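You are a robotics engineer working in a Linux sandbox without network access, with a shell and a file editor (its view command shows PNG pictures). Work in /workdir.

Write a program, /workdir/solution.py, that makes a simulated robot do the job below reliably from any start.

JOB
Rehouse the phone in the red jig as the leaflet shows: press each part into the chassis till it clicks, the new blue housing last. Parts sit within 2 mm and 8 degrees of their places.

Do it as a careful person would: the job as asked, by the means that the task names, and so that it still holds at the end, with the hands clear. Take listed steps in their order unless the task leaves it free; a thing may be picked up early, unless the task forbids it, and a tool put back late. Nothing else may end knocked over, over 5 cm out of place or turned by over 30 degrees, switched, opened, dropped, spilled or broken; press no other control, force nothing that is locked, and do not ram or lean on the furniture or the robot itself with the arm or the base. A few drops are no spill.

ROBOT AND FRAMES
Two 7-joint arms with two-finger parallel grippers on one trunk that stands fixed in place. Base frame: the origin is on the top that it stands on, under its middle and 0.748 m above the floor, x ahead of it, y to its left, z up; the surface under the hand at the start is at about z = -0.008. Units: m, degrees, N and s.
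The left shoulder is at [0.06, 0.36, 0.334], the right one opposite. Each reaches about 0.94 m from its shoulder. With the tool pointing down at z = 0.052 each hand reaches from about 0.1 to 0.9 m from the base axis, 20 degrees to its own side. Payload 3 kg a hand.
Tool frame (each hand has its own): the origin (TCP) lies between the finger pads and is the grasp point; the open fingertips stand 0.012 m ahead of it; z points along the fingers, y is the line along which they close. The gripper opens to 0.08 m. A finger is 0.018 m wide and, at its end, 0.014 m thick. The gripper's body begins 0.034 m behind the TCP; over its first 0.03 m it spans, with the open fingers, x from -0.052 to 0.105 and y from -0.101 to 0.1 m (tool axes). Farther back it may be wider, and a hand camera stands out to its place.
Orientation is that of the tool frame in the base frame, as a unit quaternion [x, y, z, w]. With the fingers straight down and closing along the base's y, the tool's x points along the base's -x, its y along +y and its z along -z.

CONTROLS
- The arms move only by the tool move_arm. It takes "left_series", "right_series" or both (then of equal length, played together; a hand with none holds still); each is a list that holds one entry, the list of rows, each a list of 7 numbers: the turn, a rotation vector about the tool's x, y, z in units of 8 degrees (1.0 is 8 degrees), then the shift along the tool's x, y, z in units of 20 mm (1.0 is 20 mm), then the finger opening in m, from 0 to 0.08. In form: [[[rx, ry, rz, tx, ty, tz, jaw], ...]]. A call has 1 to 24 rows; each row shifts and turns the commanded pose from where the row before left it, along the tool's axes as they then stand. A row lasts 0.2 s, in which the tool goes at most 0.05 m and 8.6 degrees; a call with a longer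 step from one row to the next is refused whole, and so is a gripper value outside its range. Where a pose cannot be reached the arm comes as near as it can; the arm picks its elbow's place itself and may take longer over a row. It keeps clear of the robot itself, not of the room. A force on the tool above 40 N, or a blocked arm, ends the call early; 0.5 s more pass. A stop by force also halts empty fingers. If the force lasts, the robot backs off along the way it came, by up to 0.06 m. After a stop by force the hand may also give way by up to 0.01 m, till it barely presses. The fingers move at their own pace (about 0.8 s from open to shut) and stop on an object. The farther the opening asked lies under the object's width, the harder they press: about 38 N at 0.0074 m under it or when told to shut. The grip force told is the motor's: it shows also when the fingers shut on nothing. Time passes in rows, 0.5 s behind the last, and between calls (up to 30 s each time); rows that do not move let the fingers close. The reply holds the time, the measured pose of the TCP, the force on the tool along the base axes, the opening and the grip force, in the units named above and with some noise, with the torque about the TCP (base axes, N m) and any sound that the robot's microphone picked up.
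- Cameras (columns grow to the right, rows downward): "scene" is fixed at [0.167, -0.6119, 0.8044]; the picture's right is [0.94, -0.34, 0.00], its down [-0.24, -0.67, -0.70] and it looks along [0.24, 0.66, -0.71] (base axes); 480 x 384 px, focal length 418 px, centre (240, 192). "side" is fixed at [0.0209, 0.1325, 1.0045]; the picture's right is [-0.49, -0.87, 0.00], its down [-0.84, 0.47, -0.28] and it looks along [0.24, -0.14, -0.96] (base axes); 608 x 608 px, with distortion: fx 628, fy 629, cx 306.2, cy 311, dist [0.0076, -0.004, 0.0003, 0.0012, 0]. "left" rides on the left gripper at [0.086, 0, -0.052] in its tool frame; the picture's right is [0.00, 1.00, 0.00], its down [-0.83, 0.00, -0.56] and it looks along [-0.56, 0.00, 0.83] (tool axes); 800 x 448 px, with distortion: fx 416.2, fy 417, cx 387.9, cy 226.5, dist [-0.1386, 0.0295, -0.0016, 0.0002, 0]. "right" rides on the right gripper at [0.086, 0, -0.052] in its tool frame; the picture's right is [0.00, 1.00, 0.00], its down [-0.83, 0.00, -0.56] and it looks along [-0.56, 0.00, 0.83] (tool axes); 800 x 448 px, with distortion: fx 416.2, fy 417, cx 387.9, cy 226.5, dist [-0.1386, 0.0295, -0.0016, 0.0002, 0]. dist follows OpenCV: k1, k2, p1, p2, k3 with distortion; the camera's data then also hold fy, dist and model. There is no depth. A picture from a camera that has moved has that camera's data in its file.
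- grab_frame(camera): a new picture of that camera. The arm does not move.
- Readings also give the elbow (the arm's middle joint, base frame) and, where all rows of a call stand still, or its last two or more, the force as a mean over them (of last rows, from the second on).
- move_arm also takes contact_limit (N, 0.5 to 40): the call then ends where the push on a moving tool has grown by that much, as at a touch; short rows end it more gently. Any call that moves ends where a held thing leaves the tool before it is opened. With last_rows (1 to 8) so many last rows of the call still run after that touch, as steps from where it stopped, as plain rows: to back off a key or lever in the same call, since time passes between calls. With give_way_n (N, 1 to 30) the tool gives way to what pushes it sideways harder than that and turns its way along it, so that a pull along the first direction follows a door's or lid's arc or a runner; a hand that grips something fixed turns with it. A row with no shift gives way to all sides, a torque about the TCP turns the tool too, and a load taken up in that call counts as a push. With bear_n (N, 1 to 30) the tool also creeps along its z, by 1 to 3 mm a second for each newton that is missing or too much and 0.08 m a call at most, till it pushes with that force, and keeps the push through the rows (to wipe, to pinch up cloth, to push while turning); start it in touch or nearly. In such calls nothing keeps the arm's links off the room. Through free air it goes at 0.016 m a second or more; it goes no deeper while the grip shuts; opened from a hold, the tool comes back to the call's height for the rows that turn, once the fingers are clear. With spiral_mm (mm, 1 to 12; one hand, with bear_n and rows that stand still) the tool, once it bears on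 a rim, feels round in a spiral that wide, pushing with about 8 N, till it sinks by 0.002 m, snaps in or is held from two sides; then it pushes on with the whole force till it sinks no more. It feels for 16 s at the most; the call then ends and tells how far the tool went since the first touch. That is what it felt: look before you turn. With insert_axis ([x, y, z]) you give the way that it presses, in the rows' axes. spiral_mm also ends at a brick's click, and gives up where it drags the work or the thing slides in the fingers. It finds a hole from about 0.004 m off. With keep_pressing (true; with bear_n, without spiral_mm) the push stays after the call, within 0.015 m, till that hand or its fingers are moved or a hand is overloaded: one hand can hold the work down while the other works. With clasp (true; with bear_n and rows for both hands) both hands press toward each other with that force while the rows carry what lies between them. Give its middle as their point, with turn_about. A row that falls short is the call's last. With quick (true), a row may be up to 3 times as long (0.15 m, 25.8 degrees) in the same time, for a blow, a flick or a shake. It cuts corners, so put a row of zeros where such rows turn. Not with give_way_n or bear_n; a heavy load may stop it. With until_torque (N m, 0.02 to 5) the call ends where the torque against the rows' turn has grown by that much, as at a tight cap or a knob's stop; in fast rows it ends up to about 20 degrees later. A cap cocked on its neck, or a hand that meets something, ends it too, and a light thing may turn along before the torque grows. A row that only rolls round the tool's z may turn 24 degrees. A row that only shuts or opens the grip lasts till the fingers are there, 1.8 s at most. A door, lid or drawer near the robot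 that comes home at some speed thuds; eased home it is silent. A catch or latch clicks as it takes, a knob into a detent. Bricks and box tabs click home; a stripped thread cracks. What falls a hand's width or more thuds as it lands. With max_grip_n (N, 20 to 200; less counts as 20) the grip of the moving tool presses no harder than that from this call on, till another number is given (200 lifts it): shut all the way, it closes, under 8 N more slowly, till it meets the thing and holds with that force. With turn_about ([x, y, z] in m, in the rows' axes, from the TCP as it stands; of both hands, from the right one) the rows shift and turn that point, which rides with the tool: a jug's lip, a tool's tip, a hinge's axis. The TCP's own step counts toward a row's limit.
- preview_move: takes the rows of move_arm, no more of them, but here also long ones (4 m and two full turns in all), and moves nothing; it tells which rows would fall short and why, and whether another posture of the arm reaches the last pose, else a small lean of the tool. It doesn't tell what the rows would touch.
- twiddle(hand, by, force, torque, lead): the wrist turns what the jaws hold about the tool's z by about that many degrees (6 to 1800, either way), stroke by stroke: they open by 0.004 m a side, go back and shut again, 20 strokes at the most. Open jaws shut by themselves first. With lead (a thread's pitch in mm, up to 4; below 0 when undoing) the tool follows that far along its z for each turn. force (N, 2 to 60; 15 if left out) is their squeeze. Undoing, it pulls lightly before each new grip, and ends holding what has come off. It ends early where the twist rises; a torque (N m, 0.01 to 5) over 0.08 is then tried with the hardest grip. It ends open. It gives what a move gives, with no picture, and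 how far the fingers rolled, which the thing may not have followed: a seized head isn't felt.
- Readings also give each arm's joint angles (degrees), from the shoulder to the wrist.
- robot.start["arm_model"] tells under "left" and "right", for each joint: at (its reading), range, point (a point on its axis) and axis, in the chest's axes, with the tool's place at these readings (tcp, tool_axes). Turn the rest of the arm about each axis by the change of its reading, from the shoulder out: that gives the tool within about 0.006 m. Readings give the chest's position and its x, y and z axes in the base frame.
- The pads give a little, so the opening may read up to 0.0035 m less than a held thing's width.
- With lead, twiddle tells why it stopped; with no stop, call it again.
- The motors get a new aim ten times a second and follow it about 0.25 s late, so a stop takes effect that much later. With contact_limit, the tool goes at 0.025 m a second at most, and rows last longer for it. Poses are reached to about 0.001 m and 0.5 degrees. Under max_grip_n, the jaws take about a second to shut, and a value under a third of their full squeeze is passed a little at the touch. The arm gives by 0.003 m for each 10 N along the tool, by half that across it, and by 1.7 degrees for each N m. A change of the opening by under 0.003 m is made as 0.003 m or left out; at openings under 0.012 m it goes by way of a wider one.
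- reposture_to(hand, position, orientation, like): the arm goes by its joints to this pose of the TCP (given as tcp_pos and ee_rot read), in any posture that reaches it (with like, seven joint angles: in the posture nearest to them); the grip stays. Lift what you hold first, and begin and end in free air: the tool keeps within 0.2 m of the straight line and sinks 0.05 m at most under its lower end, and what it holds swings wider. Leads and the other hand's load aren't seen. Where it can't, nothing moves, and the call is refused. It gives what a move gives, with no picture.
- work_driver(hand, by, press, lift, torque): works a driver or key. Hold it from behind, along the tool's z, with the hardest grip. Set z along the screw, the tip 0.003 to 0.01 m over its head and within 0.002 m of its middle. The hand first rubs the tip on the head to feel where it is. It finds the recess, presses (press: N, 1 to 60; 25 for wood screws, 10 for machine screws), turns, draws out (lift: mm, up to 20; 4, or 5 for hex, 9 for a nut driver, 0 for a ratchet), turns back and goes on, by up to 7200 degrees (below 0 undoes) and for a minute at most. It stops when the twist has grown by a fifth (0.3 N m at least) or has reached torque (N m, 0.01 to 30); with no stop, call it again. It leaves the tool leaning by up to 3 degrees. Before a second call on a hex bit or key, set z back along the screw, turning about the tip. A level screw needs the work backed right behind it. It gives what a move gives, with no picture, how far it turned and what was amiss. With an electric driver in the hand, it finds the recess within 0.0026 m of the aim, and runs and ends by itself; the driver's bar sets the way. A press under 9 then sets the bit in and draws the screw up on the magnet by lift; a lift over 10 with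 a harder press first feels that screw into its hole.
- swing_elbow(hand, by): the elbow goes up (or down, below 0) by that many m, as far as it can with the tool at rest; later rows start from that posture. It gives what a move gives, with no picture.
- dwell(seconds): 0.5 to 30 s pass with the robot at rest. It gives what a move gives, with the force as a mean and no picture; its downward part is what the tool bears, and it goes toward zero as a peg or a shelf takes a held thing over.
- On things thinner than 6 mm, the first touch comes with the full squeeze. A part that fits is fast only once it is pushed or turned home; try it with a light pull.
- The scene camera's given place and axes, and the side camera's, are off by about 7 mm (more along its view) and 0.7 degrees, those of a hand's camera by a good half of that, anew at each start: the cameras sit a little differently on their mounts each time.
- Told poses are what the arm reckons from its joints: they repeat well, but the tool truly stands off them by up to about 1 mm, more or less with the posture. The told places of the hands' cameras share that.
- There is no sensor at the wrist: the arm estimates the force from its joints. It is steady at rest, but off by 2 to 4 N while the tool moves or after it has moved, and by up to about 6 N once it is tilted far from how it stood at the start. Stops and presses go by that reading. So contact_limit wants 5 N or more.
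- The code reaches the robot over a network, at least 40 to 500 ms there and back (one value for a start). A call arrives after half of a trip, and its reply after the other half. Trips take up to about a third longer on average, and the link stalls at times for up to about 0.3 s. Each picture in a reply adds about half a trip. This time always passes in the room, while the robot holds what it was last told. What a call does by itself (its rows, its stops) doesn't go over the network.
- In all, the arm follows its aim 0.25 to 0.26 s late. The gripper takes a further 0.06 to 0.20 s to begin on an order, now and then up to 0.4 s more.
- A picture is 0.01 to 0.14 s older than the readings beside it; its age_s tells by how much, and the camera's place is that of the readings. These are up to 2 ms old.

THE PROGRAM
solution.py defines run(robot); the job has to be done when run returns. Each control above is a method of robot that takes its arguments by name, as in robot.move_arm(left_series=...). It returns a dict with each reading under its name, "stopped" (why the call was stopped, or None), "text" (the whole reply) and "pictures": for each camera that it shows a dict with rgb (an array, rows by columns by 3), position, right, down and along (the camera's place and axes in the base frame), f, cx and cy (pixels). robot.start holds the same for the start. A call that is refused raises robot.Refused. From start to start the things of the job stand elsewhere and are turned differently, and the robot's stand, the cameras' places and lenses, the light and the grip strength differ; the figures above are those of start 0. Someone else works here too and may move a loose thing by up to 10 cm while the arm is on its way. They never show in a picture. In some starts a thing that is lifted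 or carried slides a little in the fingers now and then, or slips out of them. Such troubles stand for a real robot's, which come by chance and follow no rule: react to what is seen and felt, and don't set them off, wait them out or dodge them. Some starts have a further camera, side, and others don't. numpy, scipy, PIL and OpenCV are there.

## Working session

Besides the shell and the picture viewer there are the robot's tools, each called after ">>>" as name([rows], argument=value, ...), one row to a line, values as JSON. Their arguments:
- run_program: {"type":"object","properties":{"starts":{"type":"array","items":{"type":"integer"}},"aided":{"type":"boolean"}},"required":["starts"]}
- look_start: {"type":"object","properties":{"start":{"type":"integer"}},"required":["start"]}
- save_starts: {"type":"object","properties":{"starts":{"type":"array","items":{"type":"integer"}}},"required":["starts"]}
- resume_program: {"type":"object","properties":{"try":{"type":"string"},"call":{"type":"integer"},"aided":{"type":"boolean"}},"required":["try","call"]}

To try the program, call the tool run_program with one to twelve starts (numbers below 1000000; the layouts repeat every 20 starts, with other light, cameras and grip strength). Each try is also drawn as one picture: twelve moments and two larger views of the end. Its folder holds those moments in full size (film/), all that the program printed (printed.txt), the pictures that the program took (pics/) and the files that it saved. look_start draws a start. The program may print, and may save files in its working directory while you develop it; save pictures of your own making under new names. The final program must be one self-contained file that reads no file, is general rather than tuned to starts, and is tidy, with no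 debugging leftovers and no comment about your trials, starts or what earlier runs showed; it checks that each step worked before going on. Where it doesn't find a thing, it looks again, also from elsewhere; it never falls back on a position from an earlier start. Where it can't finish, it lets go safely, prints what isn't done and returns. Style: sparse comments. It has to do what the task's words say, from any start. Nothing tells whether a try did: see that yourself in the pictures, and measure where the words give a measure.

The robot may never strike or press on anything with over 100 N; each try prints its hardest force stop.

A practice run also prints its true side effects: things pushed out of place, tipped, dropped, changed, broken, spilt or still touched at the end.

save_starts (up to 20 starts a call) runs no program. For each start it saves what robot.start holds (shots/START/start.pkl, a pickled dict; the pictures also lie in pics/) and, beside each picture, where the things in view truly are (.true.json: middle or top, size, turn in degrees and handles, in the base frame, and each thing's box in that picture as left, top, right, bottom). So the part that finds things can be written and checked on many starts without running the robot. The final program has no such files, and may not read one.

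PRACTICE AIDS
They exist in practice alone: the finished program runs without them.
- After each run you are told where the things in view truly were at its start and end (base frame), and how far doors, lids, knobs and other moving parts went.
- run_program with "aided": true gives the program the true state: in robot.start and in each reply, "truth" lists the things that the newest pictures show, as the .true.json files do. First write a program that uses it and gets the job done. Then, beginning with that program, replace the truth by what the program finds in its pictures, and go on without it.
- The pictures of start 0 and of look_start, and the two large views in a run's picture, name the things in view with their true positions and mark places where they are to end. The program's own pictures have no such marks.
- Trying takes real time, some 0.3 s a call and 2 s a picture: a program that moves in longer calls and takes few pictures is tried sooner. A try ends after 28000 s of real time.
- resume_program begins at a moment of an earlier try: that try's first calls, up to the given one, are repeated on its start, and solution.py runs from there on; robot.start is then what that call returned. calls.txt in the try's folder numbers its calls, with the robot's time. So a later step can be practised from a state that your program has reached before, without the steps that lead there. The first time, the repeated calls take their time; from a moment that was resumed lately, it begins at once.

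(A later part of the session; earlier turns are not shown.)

View /workdir/v/a.png

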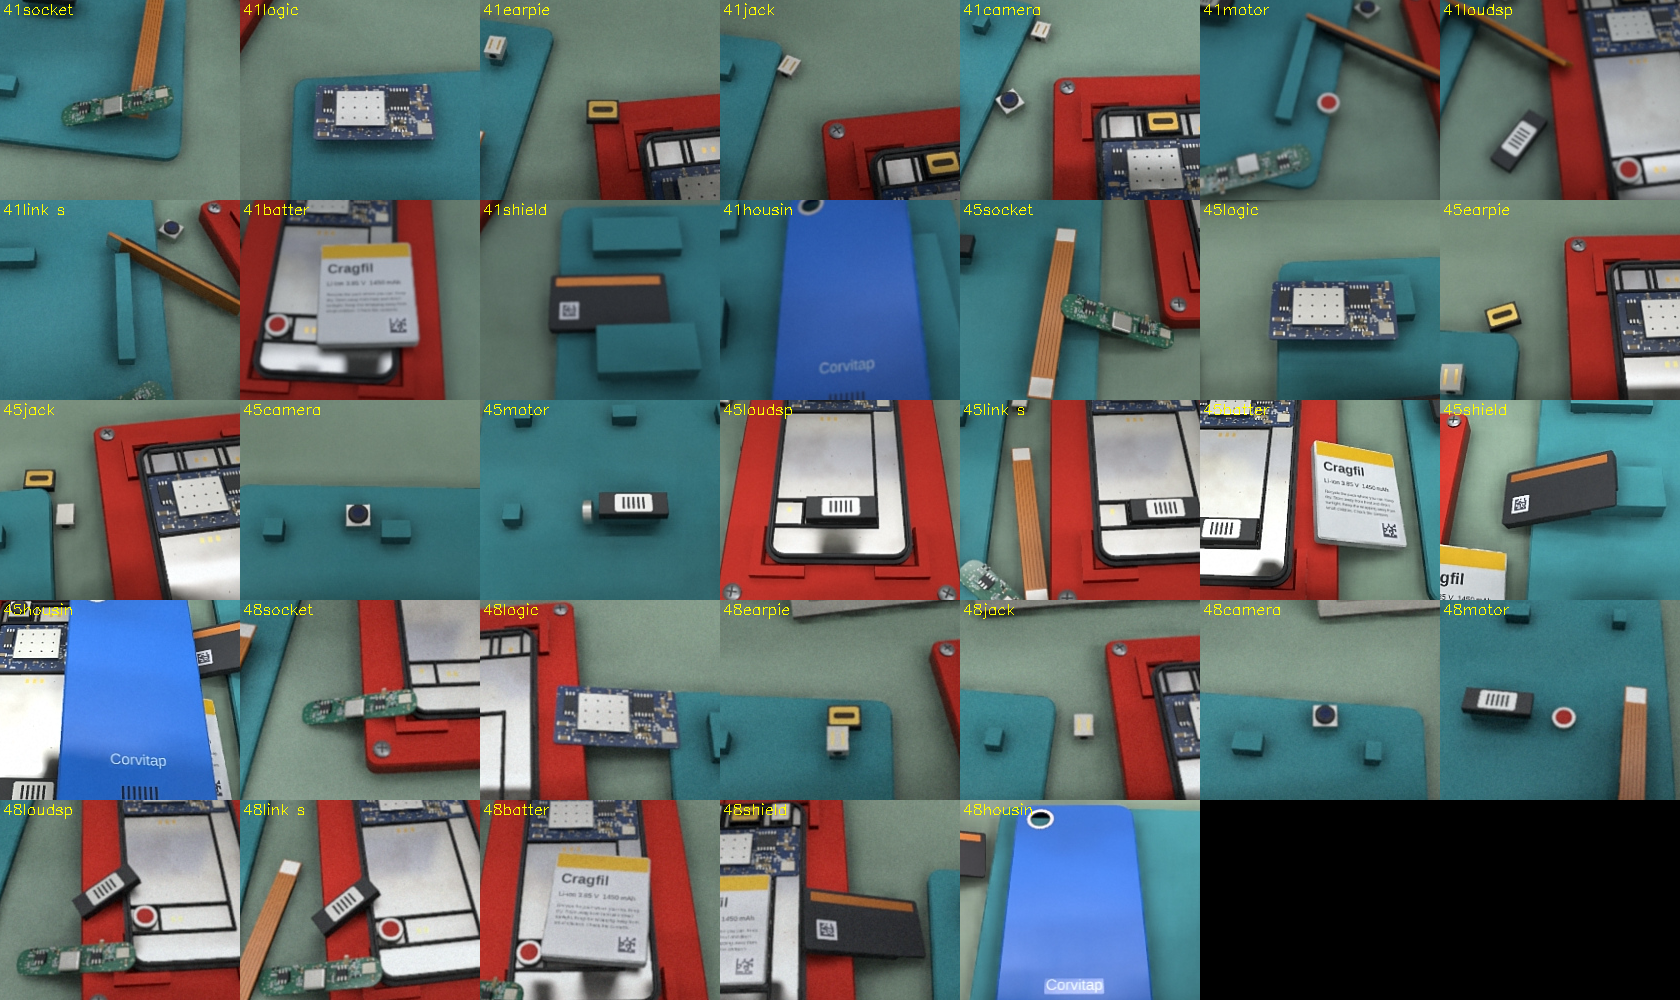

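```bash
cd /workdir && cat build.sh && wc -l src/*.py && cat src/a_head.py src/b_see.py
```

```text
#!/bin/bash
cd /workdir
if [ "$1" = final ]; then cat src/[a-e]_*.py | grep -v '#D$' > solution.py; else cat src/*.py > solution.py; fi
python3 -m py_compile solution.py && wc -l solution.py
   77 src/a_head.py
  158 src/b_see.py
   92 src/c_models.py
   98 src/c_more.py
  147 src/d_arm.py
  349 src/e_job.py
   20 src/z_trace.py
  941 total
"""Rehouses the phone in the red jig. Lengths are in mm, angles in degrees, poses are 4x4 matrices."""
import re
from collections import namedtuple
from contextlib import suppress
from itertools import product

import cv2
import numpy as np
from scipy.ndimage import gaussian_filter1d
from scipy.spatial.transform import Rotation

COLOURS = dict(black=(45, 45, 48), metal=(170, 172, 172), white=(195, 195, 192), gold=(195, 150, 55),
               red=(175, 40, 38), orange=(195, 110, 45), green=(55, 110, 85), navy=(50, 62, 105),
               blue=(40, 88, 195), yellow=(205, 165, 30), teal=(48, 118, 128))

# What a part looks like from above, layer on layer. x is to the right, y toward the phone's top, z up from its foot:
# (colour, colour around it, x, y, width, length, corner radius, foot z, top z)
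LOOKS = {
    'socket board': [('green', None, 0, 0, 51.5, 11.1, 5.55, .7, 1.1), ('metal', 'green', 0, -1.7, 8, 7.5, 0, 3.8, 3.8),
                     ('white', 'green', 21, 1, 5, 4, 0, 1.8, 1.8)],
    'logic board': [('navy', None, 0, 0, 51.4, 27, 1.8, .8, 1), ('metal', 'navy', -6, 0, 20.9, 16.9, 0, 3.75, 3.75),
                    ('white', 'navy', 21, -9, 6, 5, 0, 1.8, 1.8)],
    'jack': [('white', None, 0, 0, 8, 10, 0, .2, 5), ('gold', 'white', -2, 0, 1, 6, 0, 5.15, 5.15),
             ('gold', 'white', 2, 0, 1, 6, 0, 5.15, 5.15)],
    'earpiece': [('black', None, 0, 0, 14, 10, 0, .4, 4.3), ('gold', 'black', 0, 0, 12.1, 8.1, 1.2, 4.6, 4.6),
                 ('black', 'gold', 0, 0, 8.8, 2.9, 1.45, 4.7, 4.7)],
    'camera': [('metal', None, 0, 0, 10, 10, 0, 5, 5), ('black', 'metal', 0, 0, 8.2, 8.2, 4.1, 5.2, 6.7)],
    'loudspeaker': [('black', None, 0, 0, 28, 10, 0, .4, 4.8), ('metal', 'black', 0, 0, 15.1, 8.1, 1.2, 5, 5)]
    + [('black', 'metal', x, 0, .9, 5, 0, 5.1, 5.1) for x in (-4, -2, 0, 2, 4)],
    'motor': [('metal', None, 0, 0, 9.8, 9.8, 4.9, 3.9, 3.9), ('red', 'metal', 0, 0, 6.9, 6.9, 3.45, 4.2, 4.2)],
    'link strip': [('orange', None, 0, 0, 9, 79, 0, 3.7, 3.7), ('metal', 'orange', 0, 35.5, 8, 7, 0, 3.85, 3.85),
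                   ('metal', 'orange', 0, -35.5, 8, 7, 0, 3.85, 3.85)],
    'battery': [('white', None, 0, 0, 40, 48, 1.7, .6, 5.3), ('yellow', 'white', 0, 19.5, 38.3, 7.2, 0, 5.8, 5.8)],
    'shield': [('black', None, 0, 0, 51.4, 27, 1.7, 4.7, 4.7), ('orange', 'black', 0, 9.55, 46.1, 4.1, 0, 5, 5),
               ('white', 'black', -17, -5, 8.15, 8.15, 0, 5, 5)],
    'housing': [('blue', None, 0, 0, 57.8, 122.9, 8.2, -.3, 7.6), ('white', 'blue', -17, 51, 13.1, 13.1, 6.55, 8.6, 8.6),
                ('black', 'white', -17, 51, 9.5, 9.5, 4.75, 8.6, 8.6)],
}

# seat: in the chassis's frame; grip: where the fingers take it, in its own frame; press: a point on its top;
# jaws: the fingertips' height and the gripped width for each turn of the hand against the part;
# slide, skew: how far up a long part, and how far askew, it may be gripped where room is short.
Part = namedtuple('Part', 'seat grip press jaws slide skew', defaults=[0, 0])
Grip = namedtuple('Grip', 'hand turn skew width span')


def boxy(height, width, length=None):
    return {turn: (height, size) for turn, size in zip((-180, -90, 0, 90, 180), (width, length) * 3) if size}


def circular(height, width):
    return dict.fromkeys(range(-180, 181, 15), (height, width))


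PARTS = {  # in the leaflet's order
    'socket board': Part((0, -52.7, 2.95), (0, -1.7), (0, -1.7, 3.9), boxy(1.8, 8.8, 7.5)),
    'logic board': Part((0, 30.57, 2.95), (-6, 0), (-2, 0, 4.1), boxy(2.3, 21, 17)),
    'earpiece': Part((0, 51.12, 2.95), (0, 0), (0, 0, 4.6), boxy(1.6, 14, 10)),
    'jack': Part((17, 51.12, 2.95), (0, 0), (1, 0, 5.1), boxy(2.5, 8, 10)),
    'camera': Part((-17, 51.12, 2.95), (0, 0), (0, 0, 6.8), circular(5.3, 8.4) | boxy(2.8, 10, 10)),
    'motor': Part((-20.75, -40.07, 2.95), (0, 0), (0, 0, 4.1), circular(1.6, 9.8)),
    'loudspeaker': Part((.3, -40.07, 2.95), (0, 0), (0, 0, 4.9), boxy(2.2, 28, 10)),
    'link strip': Part((21, -15.1, 3.3), (0, 0), (0, 0, 3.8), boxy(1.5, 9), 22),
    'battery': Part((-5.7, -9, 2.95), (0, 0), (0, 0, 5.7), boxy(3, 40, 48)),
    'shield': Part((0, 30.57, 4), (0, 0), (0, 0, 5), boxy(2.2, 51.4, 27)),
    'housing': Part((0, 0, 2.95), (0, 0), (0, 0, 8.4), boxy(3, 58), 45, 22),
}
TIP = 12  # from the tool's centre to the fingertips
PEDESTAL = 3.7  # from the jig's plate up to the feet of the parts on the mats


class Trouble(Exception):
    """A step did not work."""


class Lost(Trouble):
    """A thing is not where it was."""


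def pose(x=0., y=0., z=0., yaw=0., pitch=0., roll=0.):
    T = np.eye(4)
    T[:3, :3] = Rotation.from_euler('ZYX', [yaw, pitch, roll], degrees=True).as_matrix()
    T[:3, 3] = x, y, z
    return T


def numbers(T):
    return np.r_[T[:3, 3], Rotation.from_matrix(T[:3, :3]).as_euler('ZYX', degrees=True)]


def apply(T, points):
    return np.asarray(points, float) @ T[:3, :3].T + T[:3, 3]


def wrap(angle, period=360):
    return (angle + period / 2) % period - period / 2


inv = np.linalg.inv


def contrast(inside, outside):
    """The way the colour changes across an edge; between two bright colours only the hue is dependable."""
    if outside is None:
        return np.zeros(3)
    colours = np.array([COLOURS[inside], COLOURS[outside]], float)
    step = colours[1] - colours[0]
    if colours.max(1).min() > 150:
        step -= step.mean()
    return step / np.linalg.norm(step)


def line(start, end, normal, foot, top, step, pitch=1.5):
    """Edge samples, a row each: x, y, outward normal, foot z, top z, colour step along the normal (zero: any)."""
    n = max(2, round(np.linalg.norm(np.subtract(end, start)) / pitch))
    xy = np.linspace(start, end, 2 * n + 1)[1::2]
    return np.c_[xy, np.tile([*normal, foot, top, *step], (n, 1))]


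def outline(colour, around, x, y, width, length, radius, foot, top):
    step, pitch, rows = contrast(colour, around), np.sqrt(width + length) / 6, []
    half = np.array([width, length]) / 2
    straight = half - max(radius, .4)
    for k, normal in enumerate(np.array([[1, 0], [0, 1], [-1, 0], [0, -1]])):
        across = np.array([-normal[1], normal[0]])
        middle, reach = (x, y) + half * normal, straight * across
        if np.linalg.norm(reach) > .3:
            rows.append(line(middle - reach, middle + reach, normal, foot, top, step, pitch))
        for a in np.linspace(k, k + 1, 2 * round(1.5 * radius / pitch) + 1)[1::2] * np.pi / 2:
            ray = np.array([np.cos(a), np.sin(a)])
            rows.append([[*((x, y) + (half - radius) * (normal + across) + radius * ray), *ray, foot, top, *step]])
    return np.vstack(rows)


class View:
    """A picture with its camera's model."""

    def __init__(self, picture, mount=None, hand=None, gap=None):
        self.image = picture['rgb'].astype(np.float32)
        self.told = np.eye(4)
        self.told[:3, :3] = Rotation.from_matrix(np.array([picture[k] for k in ('right', 'down', 'along')]).T).as_matrix()
        self.told[:3, 3] = np.array(picture['position']) * 1000
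        self.focal = np.array([picture['f'], picture.get('fy', picture['f'])])
        self.centre = np.array([picture['cx'], picture['cy']])
        self.lens = picture.get('dist', np.zeros(5))
        self.hand, self.gap = hand, gap
        self.camera = self.told if mount is None else self.told @ mount

    def pixels(self, points):
        """Where points given in the camera's frame show."""
        xy = np.clip(points[..., :2] / np.maximum(points[..., 2:], 1), -1.6, 1.6)
        x, y = xy[..., 0], xy[..., 1]
        k1, k2, p1, p2, k3 = self.lens
        r = x * x + y * y
        gain = 1 + r * (k1 + r * (k2 + r * k3))
        bent = [x * gain + 2 * p1 * x * y + p2 * (r + 2 * x * x), y * gain + p1 * (r + 2 * y * y) + 2 * p2 * x * y]
        return np.stack(bent, -1) * self.focal + self.centre

    def shows(self, points, margin=4):
        """Which points, given in the camera's frame, are in the picture and not behind a finger."""
        uv = self.pixels(points)
        inside = np.all((uv > margin) & (uv < np.array(self.image.shape[1::-1]) - 1 - margin), -1)
        if self.hand is not None:
            to_hand = inv(self.hand) @ self.camera
            eye, points = to_hand[:3, 3], apply(to_hand, points)
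            for x in (9.5, 3, -3, -9.5):
                share = (eye[0] - x) / np.maximum(eye[0] - points[..., 0], 1e-3)
                hit = eye + (points - eye) * share[..., None]
                side = abs(hit[..., 1]) - self.gap / 2
                inside &= ~((share < 1) & (hit[..., 2] < 13) & (side > -.7) & (side < 17 + np.maximum(-hit[..., 2], 0)))
        return inside

    def plan(self, T, half, grain):
        """The plane z = 0 of T as seen from above, and which of it shows."""
        x, y = np.meshgrid(*(np.arange(-n, n + 1) * grain for n in np.round(np.divide(half, grain))))
        points = apply(inv(self.camera) @ T, np.stack([x, y, 0 * x], -1))
        return cv2.remap(self.image, self.pixels(points).astype(np.float32), None, cv2.INTER_LINEAR,
                         borderMode=cv2.BORDER_REPLICATE), self.shows(points)

    def edges(self, model, T, radius, hidden=True):
        """Finds the model's edges within radius pixels; T is its pose in the camera's frame."""
        eye = inv(T)[:3, 3]
        facing = ((eye[:2] - model[:, :2]) * model[:, 2:4]).sum(1) > 0
        points = np.c_[model[:, :2], np.where(facing, model[:, 4], model[:, 5])]
        keep = ~np.isnan(points[:, 2])
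        if hidden:
            keep &= self.shows(apply(T, np.nan_to_num(points)))
        model, points = model[keep], points[keep]
        if not len(model):
            return points, np.zeros((0, 2)), np.zeros((0, 2)), np.zeros(0)
        outward = np.c_[model[:, 2:4], np.zeros(len(model))]
        uv = self.pixels(apply(T, points))
        along = self.pixels(apply(T, points + .1 * np.cross(outward, [0, 0, 1]))) - uv
        along /= np.linalg.norm(along, axis=1, keepdims=True) + 1e-12
        normal = along[:, ::-1] * [1, -1]
        normal *= np.sign((normal * (self.pixels(apply(T, points + .1 * outward)) - uv)).sum(1, keepdims=True))
        offsets = np.arange(-radius - 2, radius + 2.01, .25)
        rays = uv[:, None] + normal[:, None] * offsets[:, None]
        profile = sum(cv2.remap(self.image, (rays + k * along[:, None]).astype(np.float32), None, cv2.INTER_LINEAR,
                                borderMode=cv2.BORDER_REPLICATE) for k in (-1, 0, 1)) / 3
        slope = 4 * gaussian_filter1d(profile, 2.8, axis=1, order=1)
        step = model[:, None, 6:9]
        strength = np.where(step.any(2), (slope * step).sum(2), np.linalg.norm(slope, axis=2))
        inner = strength[:, 8:-8]
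        peaks = np.where((inner >= strength[:, 7:-9]) & (inner >= strength[:, 9:-7]), inner, 0)
        best = (peaks * (1 - .5 * (offsets[8:-8] / radius) ** 2)).argmax(1)
        rows = np.arange(len(best))
        a, b, c = (strength[rows, best + k] for k in (7, 8, 9))
        offset = offsets[best + 8] + .25 * np.clip(.5 * (a - c) / (a - 2 * b + c - 1e-9), -1, 1)
        return points, uv + normal * offset[:, None], normal, np.clip((peaks[rows, best] - 3) / 5, 0, 1)


def fit(scene, spread, radii):
    """Fits the numbers x, of about the given spread, so that the edges of scene(x) lie on those in the pictures.

    scene(x) lists (view, edge model, pose in the camera's frame, whether fingers can hide it).
    Returns x and, for each entry, how many edge samples matched and how many should show.
    """
    spread = np.array(spread, float)
    x = np.zeros(len(spread))
    for radius in radii:
        found = [view.edges(model, T, radius, hidden) for view, model, T, hidden in scene(x * spread)]

        def misses(x):
            return [((view.pixels(apply(T, points)) - uv) * normal).sum(1)
                    for (view, _, T, _), (points, uv, normal, _) in zip(scene(x * spread), found)]

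        miss = np.concatenate(misses(x))
        slopes = np.array([(np.concatenate(misses(x + d)) - miss) * 1e3 for d in np.eye(len(x)) / 1e3]).T
        trust, step = np.concatenate([f[3] for f in found]), np.zeros(len(x))
        for scale in np.geomspace(radius, max(radius / 5, .4), 6):
            weight = trust / (scale ** 2 + (miss + slopes @ step) ** 2)
            step = -np.linalg.solve(slopes.T * weight @ slopes + np.eye(len(x)), slopes.T * weight @ miss + x)
        x = x + step
    return x * spread, np.array([[(f[3] * (abs(m) < .9)).sum(), len(m)] for f, m in zip(found, misses(x))])
```

```bash
cd /workdir && cat src/c_models.py src/c_more.py
```

```text
def chassis_edges():
    floor, rib, rim = 2.95, 4.55, 5.5
    to_floor, to_jig = contrast('black', 'metal'), np.array([.7, -.7, 0])
    rows = [line((-10, side * 61.4), (10, side * 61.4), (0, side), 0, 3.5, to_jig, 1) for side in (-1, 1)]
    rows += [line((side * 28.85, -42), (side * 28.85, 42), (side, 0), 0, 3.5, to_jig, 2) for side in (-1, 1)]
    across = [(-58.6, 1, -19, 19, rim), (-46.81, -1, -24, 14, rib), (-45.37, 1, -12, 13, rib), (-34.78, -1, -12, 13, rib),
              (-33.35, 1, -24, 13, rib), (15.32, -1, -24, 13, rib), (16.75, 1, -24, 14, rib), (44.39, -1, -24, 24, rib)]
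    lengthwise = [(-26.06, 1, -31, 42, rim), (26.06, -1, -50, 42, rim), (14.65, -1, -31, 14, rib), (16.03, 1, -44, 15, rib),
                  (-15.45, -1, -43, -36, rib), (-14.04, 1, -43, -36, rib)]
    for left, right in (-22.34, -11.72), (-7.35, 7.35), (12.72, 21.34):
        across += [(45.81, 1, left + 1, right - 1, rib), (56.43, -1, left + 1, right - 1, rib)]
        lengthwise += [(left, 1, 48, 54, rib), (right, -1, 48, 54, rib)]
    rows += [line((a, y), (b, y), (0, side), floor, top, to_floor) for y, side, a, b, top in across]
    rows += [line((x, a), (x, b), (side, 0), floor, top, to_floor) for x, side, a, b, top in lengthwise]
    return np.vstack(rows)


def finger_edges(side):
    """The back and the end of a pad, on the finger's face toward the camera."""
    return np.vstack([line((side * 9.42, -5), (side * 9.42, 8), (side, 0), 0, 0, contrast('black', 'white'), .6),
                      line((side * 2.5, 9.5), (side * 8.5, 9.5), (0, 1), 0, 0, contrast('black', 'white'), .3)])


FINGERS = {side: finger_edges(side) for side in (-1, 1)}
EDGES = {name: np.vstack([outline(*layer) for layer in layers]) for name, layers in LOOKS.items()}
CHASSIS = chassis_edges()
JIG = outline('red', 'white', 0, 0, 93.4, 158.4, 5, np.nan, 0)
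JIG[:, 6:] = -.7, .7, 0


def covers(name, points, margin=0):
    """Which points, given in a part's frame, lie over or under it."""
    return np.all(abs(points[..., :2]) < np.array(LOOKS[name][0][4:6]) / 2 + margin, -1)


def phone_edges(names):
    """The edges of the chassis with these parts in it."""
    model = CHASSIS
    for name in names:
        x, y, z = PARTS[name].seat
        model = np.vstack([model[~covers(name, model[:, :2] - (x, y), 1)], EDGES[name] + [x, y, 0, 0, z, z, 0, 0, 0]])
    return model[model[:, 6:].any(1)]


def template(name, ground, grain):
    half = np.round((np.array(LOOKS[name][0][4:6]) / 2 + 3) / grain).astype(int)
    x, y = np.meshgrid(*(np.arange(-3 * n - 1, 3 * n + 2) * grain / 3 for n in half))
    image = np.full((*x.shape, 3), ground, np.float32)
    for colour, _, cx, cy, width, length, radius, _, _ in LOOKS[name]:
        corner = np.maximum([abs(x - cx) - width / 2 + radius, abs(y - cy) - length / 2 + radius], 0)
        image[np.hypot(*corner) <= radius] = COLOURS[colour]
    return cv2.GaussianBlur(cv2.resize(image, tuple(2 * half + 1), interpolation=cv2.INTER_AREA), (0, 0), .8)


def spot(view, name, guess, reach, turn, others, grounds=(COLOURS['teal'],)):
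    """The best likeness of a part within reach and turn of a guess, off the other parts: (score, pose)."""
    size, top = np.hypot(*LOOKS[name][0][4:6]), LOOKS[name][1][8]
    plane = pose(*numbers(guess)[:4]) @ pose(z=top)
    grain = max((view.camera[2, 3] - plane[2, 3]) / view.focal[0], size / 90, reach / 400)
    image, shown = view.plan(plane, [reach + size / 2 + 5] * 2, grain)
    turn *= name != 'motor'
    side, steps = len(image), int(np.ceil(turn * (size + 8) / 420))
    points = np.dstack([*(np.indices(shown.shape)[::-1] - side // 2) * grain, np.zeros(shown.shape)])
    for other, T in others.items():
        if other != name:
            shown &= ~covers(other, apply(inv(T) @ plane, points))
    best = -1, guess
    for yaw in np.linspace(-turn, turn, 2 * steps + 1):
        M = cv2.getRotationMatrix2D((side // 2, side // 2), yaw, 1)
        turned, valid = (cv2.warpAffine(a, M, (side, side)) for a in (image, shown.astype(np.uint8)))
        left, up, width, height = cv2.boundingRect(valid)
        turned, valid = (a[up:up + height, left:left + width] for a in (turned, valid))
        for ground in grounds:
            model = template(name, ground, grain)
            rows, columns = model.shape[:2]
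            if height < rows or width < columns:
                continue
            inner = np.s_[rows // 2:height - rows // 2, columns // 2:width - columns // 2]
            mean = cv2.blur(turned, (columns, rows))[inner]
            variance = (cv2.blur(turned ** 2, (columns, rows))[inner] - mean ** 2).sum(2)
            tint, expected = model.mean((0, 1)), model.var((0, 1)).sum()
            score = cv2.matchTemplate(turned, model, cv2.TM_CCOEFF) / (rows * columns)
            score /= np.sqrt(expected * np.maximum(variance, expected / 4))
            cosine = mean @ tint / (np.linalg.norm(mean, axis=2) * np.linalg.norm(tint) + 1)
            score = (score - 1.5 * np.maximum(np.arccos(np.minimum(cosine, 1)) - .12, 0)) * valid[inner]
            _, peak, _, (x, y) = cv2.minMaxLoc(score)
            if peak > best[0]:
                shift = np.array([x + left + columns // 2, y + up + rows // 2]) - side // 2
                best = peak, plane @ pose(yaw=yaw) @ pose(*shift * grain, -top)
    return best


def locate(views, model, guess, spread, radii=(4, 2.5, 1.5)):
    """Refines a pose in the base frame. Returns it and the share of the edges that matched in each view."""
    def scene(x):
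        drifts = np.r_[x[4:], 0, 0, 0].reshape(-1, 3)
        return [(v, model, inv(v.camera) @ pose(*drift) @ guess @ pose(*x[:4]), True) for v, drift in zip(views, drifts)]

    x, count = fit(scene, spread + [.05] * 3 * (len(views) - 1), radii)
    return guess @ pose(*x[:4]), count[:, 0] / np.maximum(count[:, 1], 20)


def patches(view, colour, z):
    """The red or teal patches at height z: (pose, width, length)."""
    origin = pose(300, 0, z)
    image, shown = view.plan(origin, (450, 950), 2)
    r, g, b = np.moveaxis(image / (image.sum(2, keepdims=True) + 20), 2, 0)
    mask = shown & (r - g > .15 if colour == 'red' else (np.minimum(g, b) - r > .11) & (abs(g - b) < .09))
    mask = cv2.morphologyEx(mask.astype(np.uint8), cv2.MORPH_CLOSE, np.ones((5, 5)))
    for contour in cv2.findContours(mask, cv2.RETR_EXTERNAL, cv2.CHAIN_APPROX_SIMPLE)[0]:
        (x, y), (width, length), yaw = cv2.minAreaRect(contour)
        if width > length:
            width, length, yaw = length, width, yaw + 90
        yield origin @ pose(2 * x - 450, 2 * y - 950, 0, wrap(yaw + 90, 180) - 90), 2 * width, 2 * length


def find_jig(views):
    found = [(abs(width - 93) + abs(length - 158), T) for view in views for T, width, length in patches(view, 'red', 5)]
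    miss, T = min(found, key=lambda f: f[0], default=(np.inf, None))
    return T if miss < 30 else None


def relief(a, b):
    """Points on what two views show that were taken side by side."""
    if (inv(a.camera) @ b.camera)[0, 3] < 0:
        a, b = b, a
    u, v = np.meshgrid(np.arange(-560, 440), np.arange(-230, 230))
    base = (inv(a.camera) @ b.camera)[:3, 3]
    axes = a.camera[:3, :3] @ Rotation.from_rotvec(np.cross([1, 0, 0], base / base[0])).as_matrix()
    rays = np.stack([u / 420, v / 420, np.ones(u.shape)], -1) @ axes.T
    images = [cv2.remap(view.image, view.pixels(rays @ view.camera[:3, :3]).astype(np.float32), None,
                        cv2.INTER_LINEAR).astype(np.uint8) for view in (a, b)]
    shift = cv2.StereoSGBM_create(32, 128, 5, P1=600, P2=2400, disp12MaxDiff=1, uniquenessRatio=20,
                                  speckleWindowSize=100, speckleRange=1).compute(*images) / 16
    good = (shift > 32) & (abs(cv2.Sobel(images[0], cv2.CV_32F, 1, 0)).max(2) > 60)
    points = a.camera[:3, 3] + rays[good] * (420 * base[0] / shift[good])[:, None]
    return points[a.shows(apply(inv(a.camera), points)) & b.shows(apply(inv(b.camera), points))]


def locate_camera(views, jig):
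    """Fits the fingers and the level jig. Returns the camera's error, the chassis and the share of its edges that matched."""
    mount = np.eye(4)

    def scene(x):
        items = []
        for view, drift in zip(views, (np.eye(4), pose(*x[10:16]))):
            to_camera = inv(view.told @ mount @ pose(*x[:6]))
            items += [(view, model, to_camera @ view.hand @ pose(8.85, side * view.gap / 2, 0, 90, 0, 90), False)
                      for side, model in FINGERS.items()]
            items += [(view, model, to_camera @ jig @ pose(*x[6:10]) @ drift, True) for model in models]
        return items

    for models, radii in ([JIG], (40, 20, 10, 5)), ([JIG, CHASSIS], (3, 2)), ([CHASSIS], (2, 1.5)):
        x, count = fit(scene, [3] * 3 + [.4] * 3 + [5] * 4 + [.1] * 3 + [.02] * 3, radii)
        mount, jig = mount @ pose(*x[:6]), jig @ pose(*x[6:10])
    trace('calib', numbers(mount), numbers(jig)[:4], count[:, 0] / count[:, 1])  #D
    return mount, jig, count[-1, 0] / max(count[-1, 1], 20)


def locate_lying(views, name, guess, level):
    """Fits a part at the given level or, failing that, higher or lower along the first view's line of sight."""
    sight = guess[:3, 3] - views[0].camera[:3, 3]
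    best = guess, 0
    for rise in 0, -2, 2, -4, 4, -6, -8, -10, -12:
        start = pose(*sight * (level + rise - guess[2, 3]) / sight[2]) @ guess
        found, share = locate(views, EDGES[name], start, [1, 1, 1 if rise else .1, 2], (6, 4, 2.5, 1.5))
        if share.min() > best[1] + .05:
            best = found, share.min()
        if best[1] > .6:
            break
    return best


def locate_held(view, name, held, skew=0):
    """Refines a part's pose in the tool's frame across the line of sight, which is all that one picture tells well."""
    pivot, fits = pose(*apply(inv(held), (0, 0, TIP))[:2]), []
    for turn in np.linspace(0, skew, int(abs(skew) / 2) + 1):
        guess = held @ pivot @ pose(yaw=turn) @ inv(pivot)
        T = inv(view.camera) @ view.hand @ guess
        sight = inv(T)[:3, 3] / np.linalg.norm(T[:3, 3])
        level = np.cross(sight, [0, 0, 1]) / np.hypot(*sight[:2])
        across = np.array([level, np.cross(sight, level)])
        for spread, radii in (.5, (5, 3, 2, 1.5)), (2, (16, 10, 5, 3, 1.5)):
            x, count = fit(lambda x: [(view, EDGES[name], T @ pose(*x[:2] @ across, x[2]), True)], [.5, spread, 1], radii)
            fits.append((guess @ pose(*x[:2] @ across, x[2]), *count[0]))
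    found, matched, shown = max(fits, key=lambda f: f[1])
    trace('  held', numbers(inv(held) @ found)[:4], round(matched / max(shown, 20), 2))  #D
    return found, matched / max(shown, 20)
```

```bash
cd /workdir && cat src/d_arm.py
```

```text
def above(T, x=0., y=0., z=0., turn=0., pitch=0.):
    """The tool with its fingertips' lowest edge at a point of T, closing along T's x, its camera on the side of T's -y."""
    return T @ pose(x, y, z, 90 + turn, pitch) @ pose(-7 * np.sign(pitch), 0, TIP) @ np.diag([-1., 1, -1, 1])


HIGH_VIEW, LOW_VIEW = pose(z=-90), pose(10, 0, -16)  # where the hand looks from before a grip


def between(A, B, share):
    T = np.eye(4)
    T[:3, :3] = A[:3, :3] @ Rotation.from_rotvec(share * stride(A, B)[0], degrees=True).as_matrix()
    T[:3, 3] = A[:3, 3] + np.round(share * (B[:3, 3] - A[:3, 3]), 1)
    return T


def stride(A, B):
    """The turn and the shift from A to B, in A's axes."""
    T = inv(A) @ B
    return Rotation.from_matrix(T[:3, :3]).as_rotvec(degrees=True), T[:3, 3]


class Arm:
    def __init__(self, robot, name):
        self.robot, self.name, self.side = robot, name, 1 if name == 'left' else -1
        self.base = np.array(robot.start['arm_model'][name]['point'][0][:2]) * 1000
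        self.mount, self.told_mounts, self.clicks = np.eye(4), [], 0
        self.dice = np.random.default_rng(0)
        self.read(robot.start)
        self.aim, self.jaw = self.at, 80

    def read(self, reply):
        self.at = pose(*np.array(reply[self.name + '_tcp_pos']) * 1000)
        self.at[:3, :3] = Rotation.from_quat(reply[self.name + '_ee_rot']).as_matrix()
        self.gap = reply[self.name + '_finger_gap'] * 1000
        self.force = np.array(reply[self.name + '_ft_force'])
        self.joints = reply[self.name + '_joint angles']
        heard = ''.join(re.findall('heard.*', reply['text']))
        self.clicks += heard.count('snap') - heard.count('pop')
        self.reply = reply; trace_reply(self, reply)  #D

    def series(self, poses):
        steps = [stride(A, B) for A, B in zip(poses, poses[1:])]
        return {self.name + '_series': [[np.r_[turn / 8, shift / 20, self.jaw / 1000].tolist() for turn, shift in steps]]}

    def play(self, *targets, jaw=None, rest=0, step=40):
        """Aims at the targets in turn, in straight lines. Tells whether the arm was free to follow."""
        self.jaw = self.jaw if jaw is None else float(np.clip(jaw, 0, 80))
        poses = [self.aim]
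        for target in targets:
            start = poses[-1]
            turn, shift = map(np.linalg.norm, stride(start, target))
            n = max(1, int(np.ceil(max(turn / 8, shift / step) - .02)))
            poses += [between(start, target, (i + 1) / n) for i in range(n)]
        poses += poses[-1:] * rest
        for i in range(0, len(poses) - 1, 24):
            reply = self.robot.move_arm(max_grip_n=20, **self.series(poses[i:i + 25]))
            self.read(reply)
            self.aim = poses[i:i + 25][-1]
            if reply['stopped'] or re.search('measured one|out of reach', reply['text']):
                self.aim = self.at
                return False
        return True

    def arrived(self):
        turn, shift = map(np.linalg.norm, stride(self.aim, self.at))
        return turn < 1.2 and shift < 1.6

    def move(self, *targets, jaw=None, rest=2, step=40):
        """Moves through free air. After a touch the robot may have changed its own aim, which is made up for here."""
        free = self.play(*targets, jaw=jaw, rest=rest, step=step)
        for _ in range(3):
            if free and not self.arrived():
                trace('  late', stride(self.aim, self.at), self.force)  #D
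                free = self.play(rest=1)
            if free and self.arrived():
                return
            if not free or np.linalg.norm(self.force) > 10:
                break
            trace('  RESYNC', stride(self.aim, self.at), self.force)  #D
            self.aim = self.at
            free = self.play(targets[-1], rest=2, step=5)
        raise Trouble(f'the {self.name} arm was stopped')

    def swing(self, target):
        """Poses on an arc round the arm's own foot."""
        (r0, a0), (r1, a1) = ((np.hypot(x, y), np.arctan2(y, x)) for x, y in (T[:2, 3] - self.base for T in (self.aim, target)))
        poses = []
        for share in np.linspace(0, 1, int(abs(a1 - a0) / .4) + 2)[1:]:
            angle = a0 + share * (a1 - a0)
            poses.append(between(self.aim, target, share))
            poses[-1][:2, 3] = self.base + (r0 + share * (r1 - r0)) * np.array([np.cos(angle), np.sin(angle)])
        return poses

    def outward(self, hand):
        """From the arm's foot to its wrist, seen from above."""
        return apply(hand, (0, 0, -207))[:2] - self.base

    def eased(self, hand):
        """Close to its own foot the arm has to lean the hand outward."""
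        x, y = self.outward(hand)
        lean = np.clip((340 - np.hypot(x, y)) / 3.6, 0, 40) / np.hypot(x, y)
        leant = hand.copy()
        leant[:3, :3] = Rotation.from_rotvec([-y * lean, x * lean, 0], degrees=True).as_matrix() @ hand[:3, :3]
        return leant

    def raise_elbow(self):
        if abs(self.joints[1]) > 12 and abs(self.joints[2]) > 35:
            old = self.reply[self.name + '_joint angles']  #D
            with suppress(self.robot.Refused):
                self.read(self.robot.swing_elbow(hand=self.name, by=.3))
            trace('  elbow', old, self.reply[self.name + '_joint angles'])  #D

    def settle(self, target, within, tries=6):
        """The arm lands a little differently each time: tries till x, y, z and yaw are within their bounds."""
        bias = np.zeros(6)
        for i in range(tries):
            miss = numbers(inv(self.at @ pose(z=TIP)) @ target @ pose(z=TIP))
            if np.all(abs(miss[:4]) <= np.multiply(within, 1 + i / tries)) or self.force[2] > 4:
                break
            bias += .4 * np.clip(miss, -1, 1)
            if not self.play(target @ pose(*bias + self.dice.uniform(-1, 1, 6) * [.2, .2, .1, .05, .15, .15])):
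                raise Trouble(f'the {self.name} arm was stopped')
        trace('   settle', i, miss)  #D

    def grip(self, jaw):
        for _ in range(4):
            before = self.gap
            if self.play(jaw=jaw, rest=1) and (abs(self.gap - self.jaw) < 1 or abs(self.gap - before) < .5):
                break

    def reaches(self, *targets):
        try:
            text = self.robot.preview_move(**self.series([self.aim, *targets]))['text']
        except self.robot.Refused:
            return False
        self.why = trace_why(text, len(targets))  #D
        return 'every row is in reach' in text

    def look(self):
        picture = self.robot.grab_frame(camera=self.name)['pictures'][self.name]
        view = View(picture, self.mount, gap=self.gap)
        self.told_mounts.append(numbers(inv(self.at) @ view.told))
        view.hand = view.told @ inv(pose(*np.median(self.told_mounts, 0)))
        trace_view(self, view, picture)  #D
        return view
```

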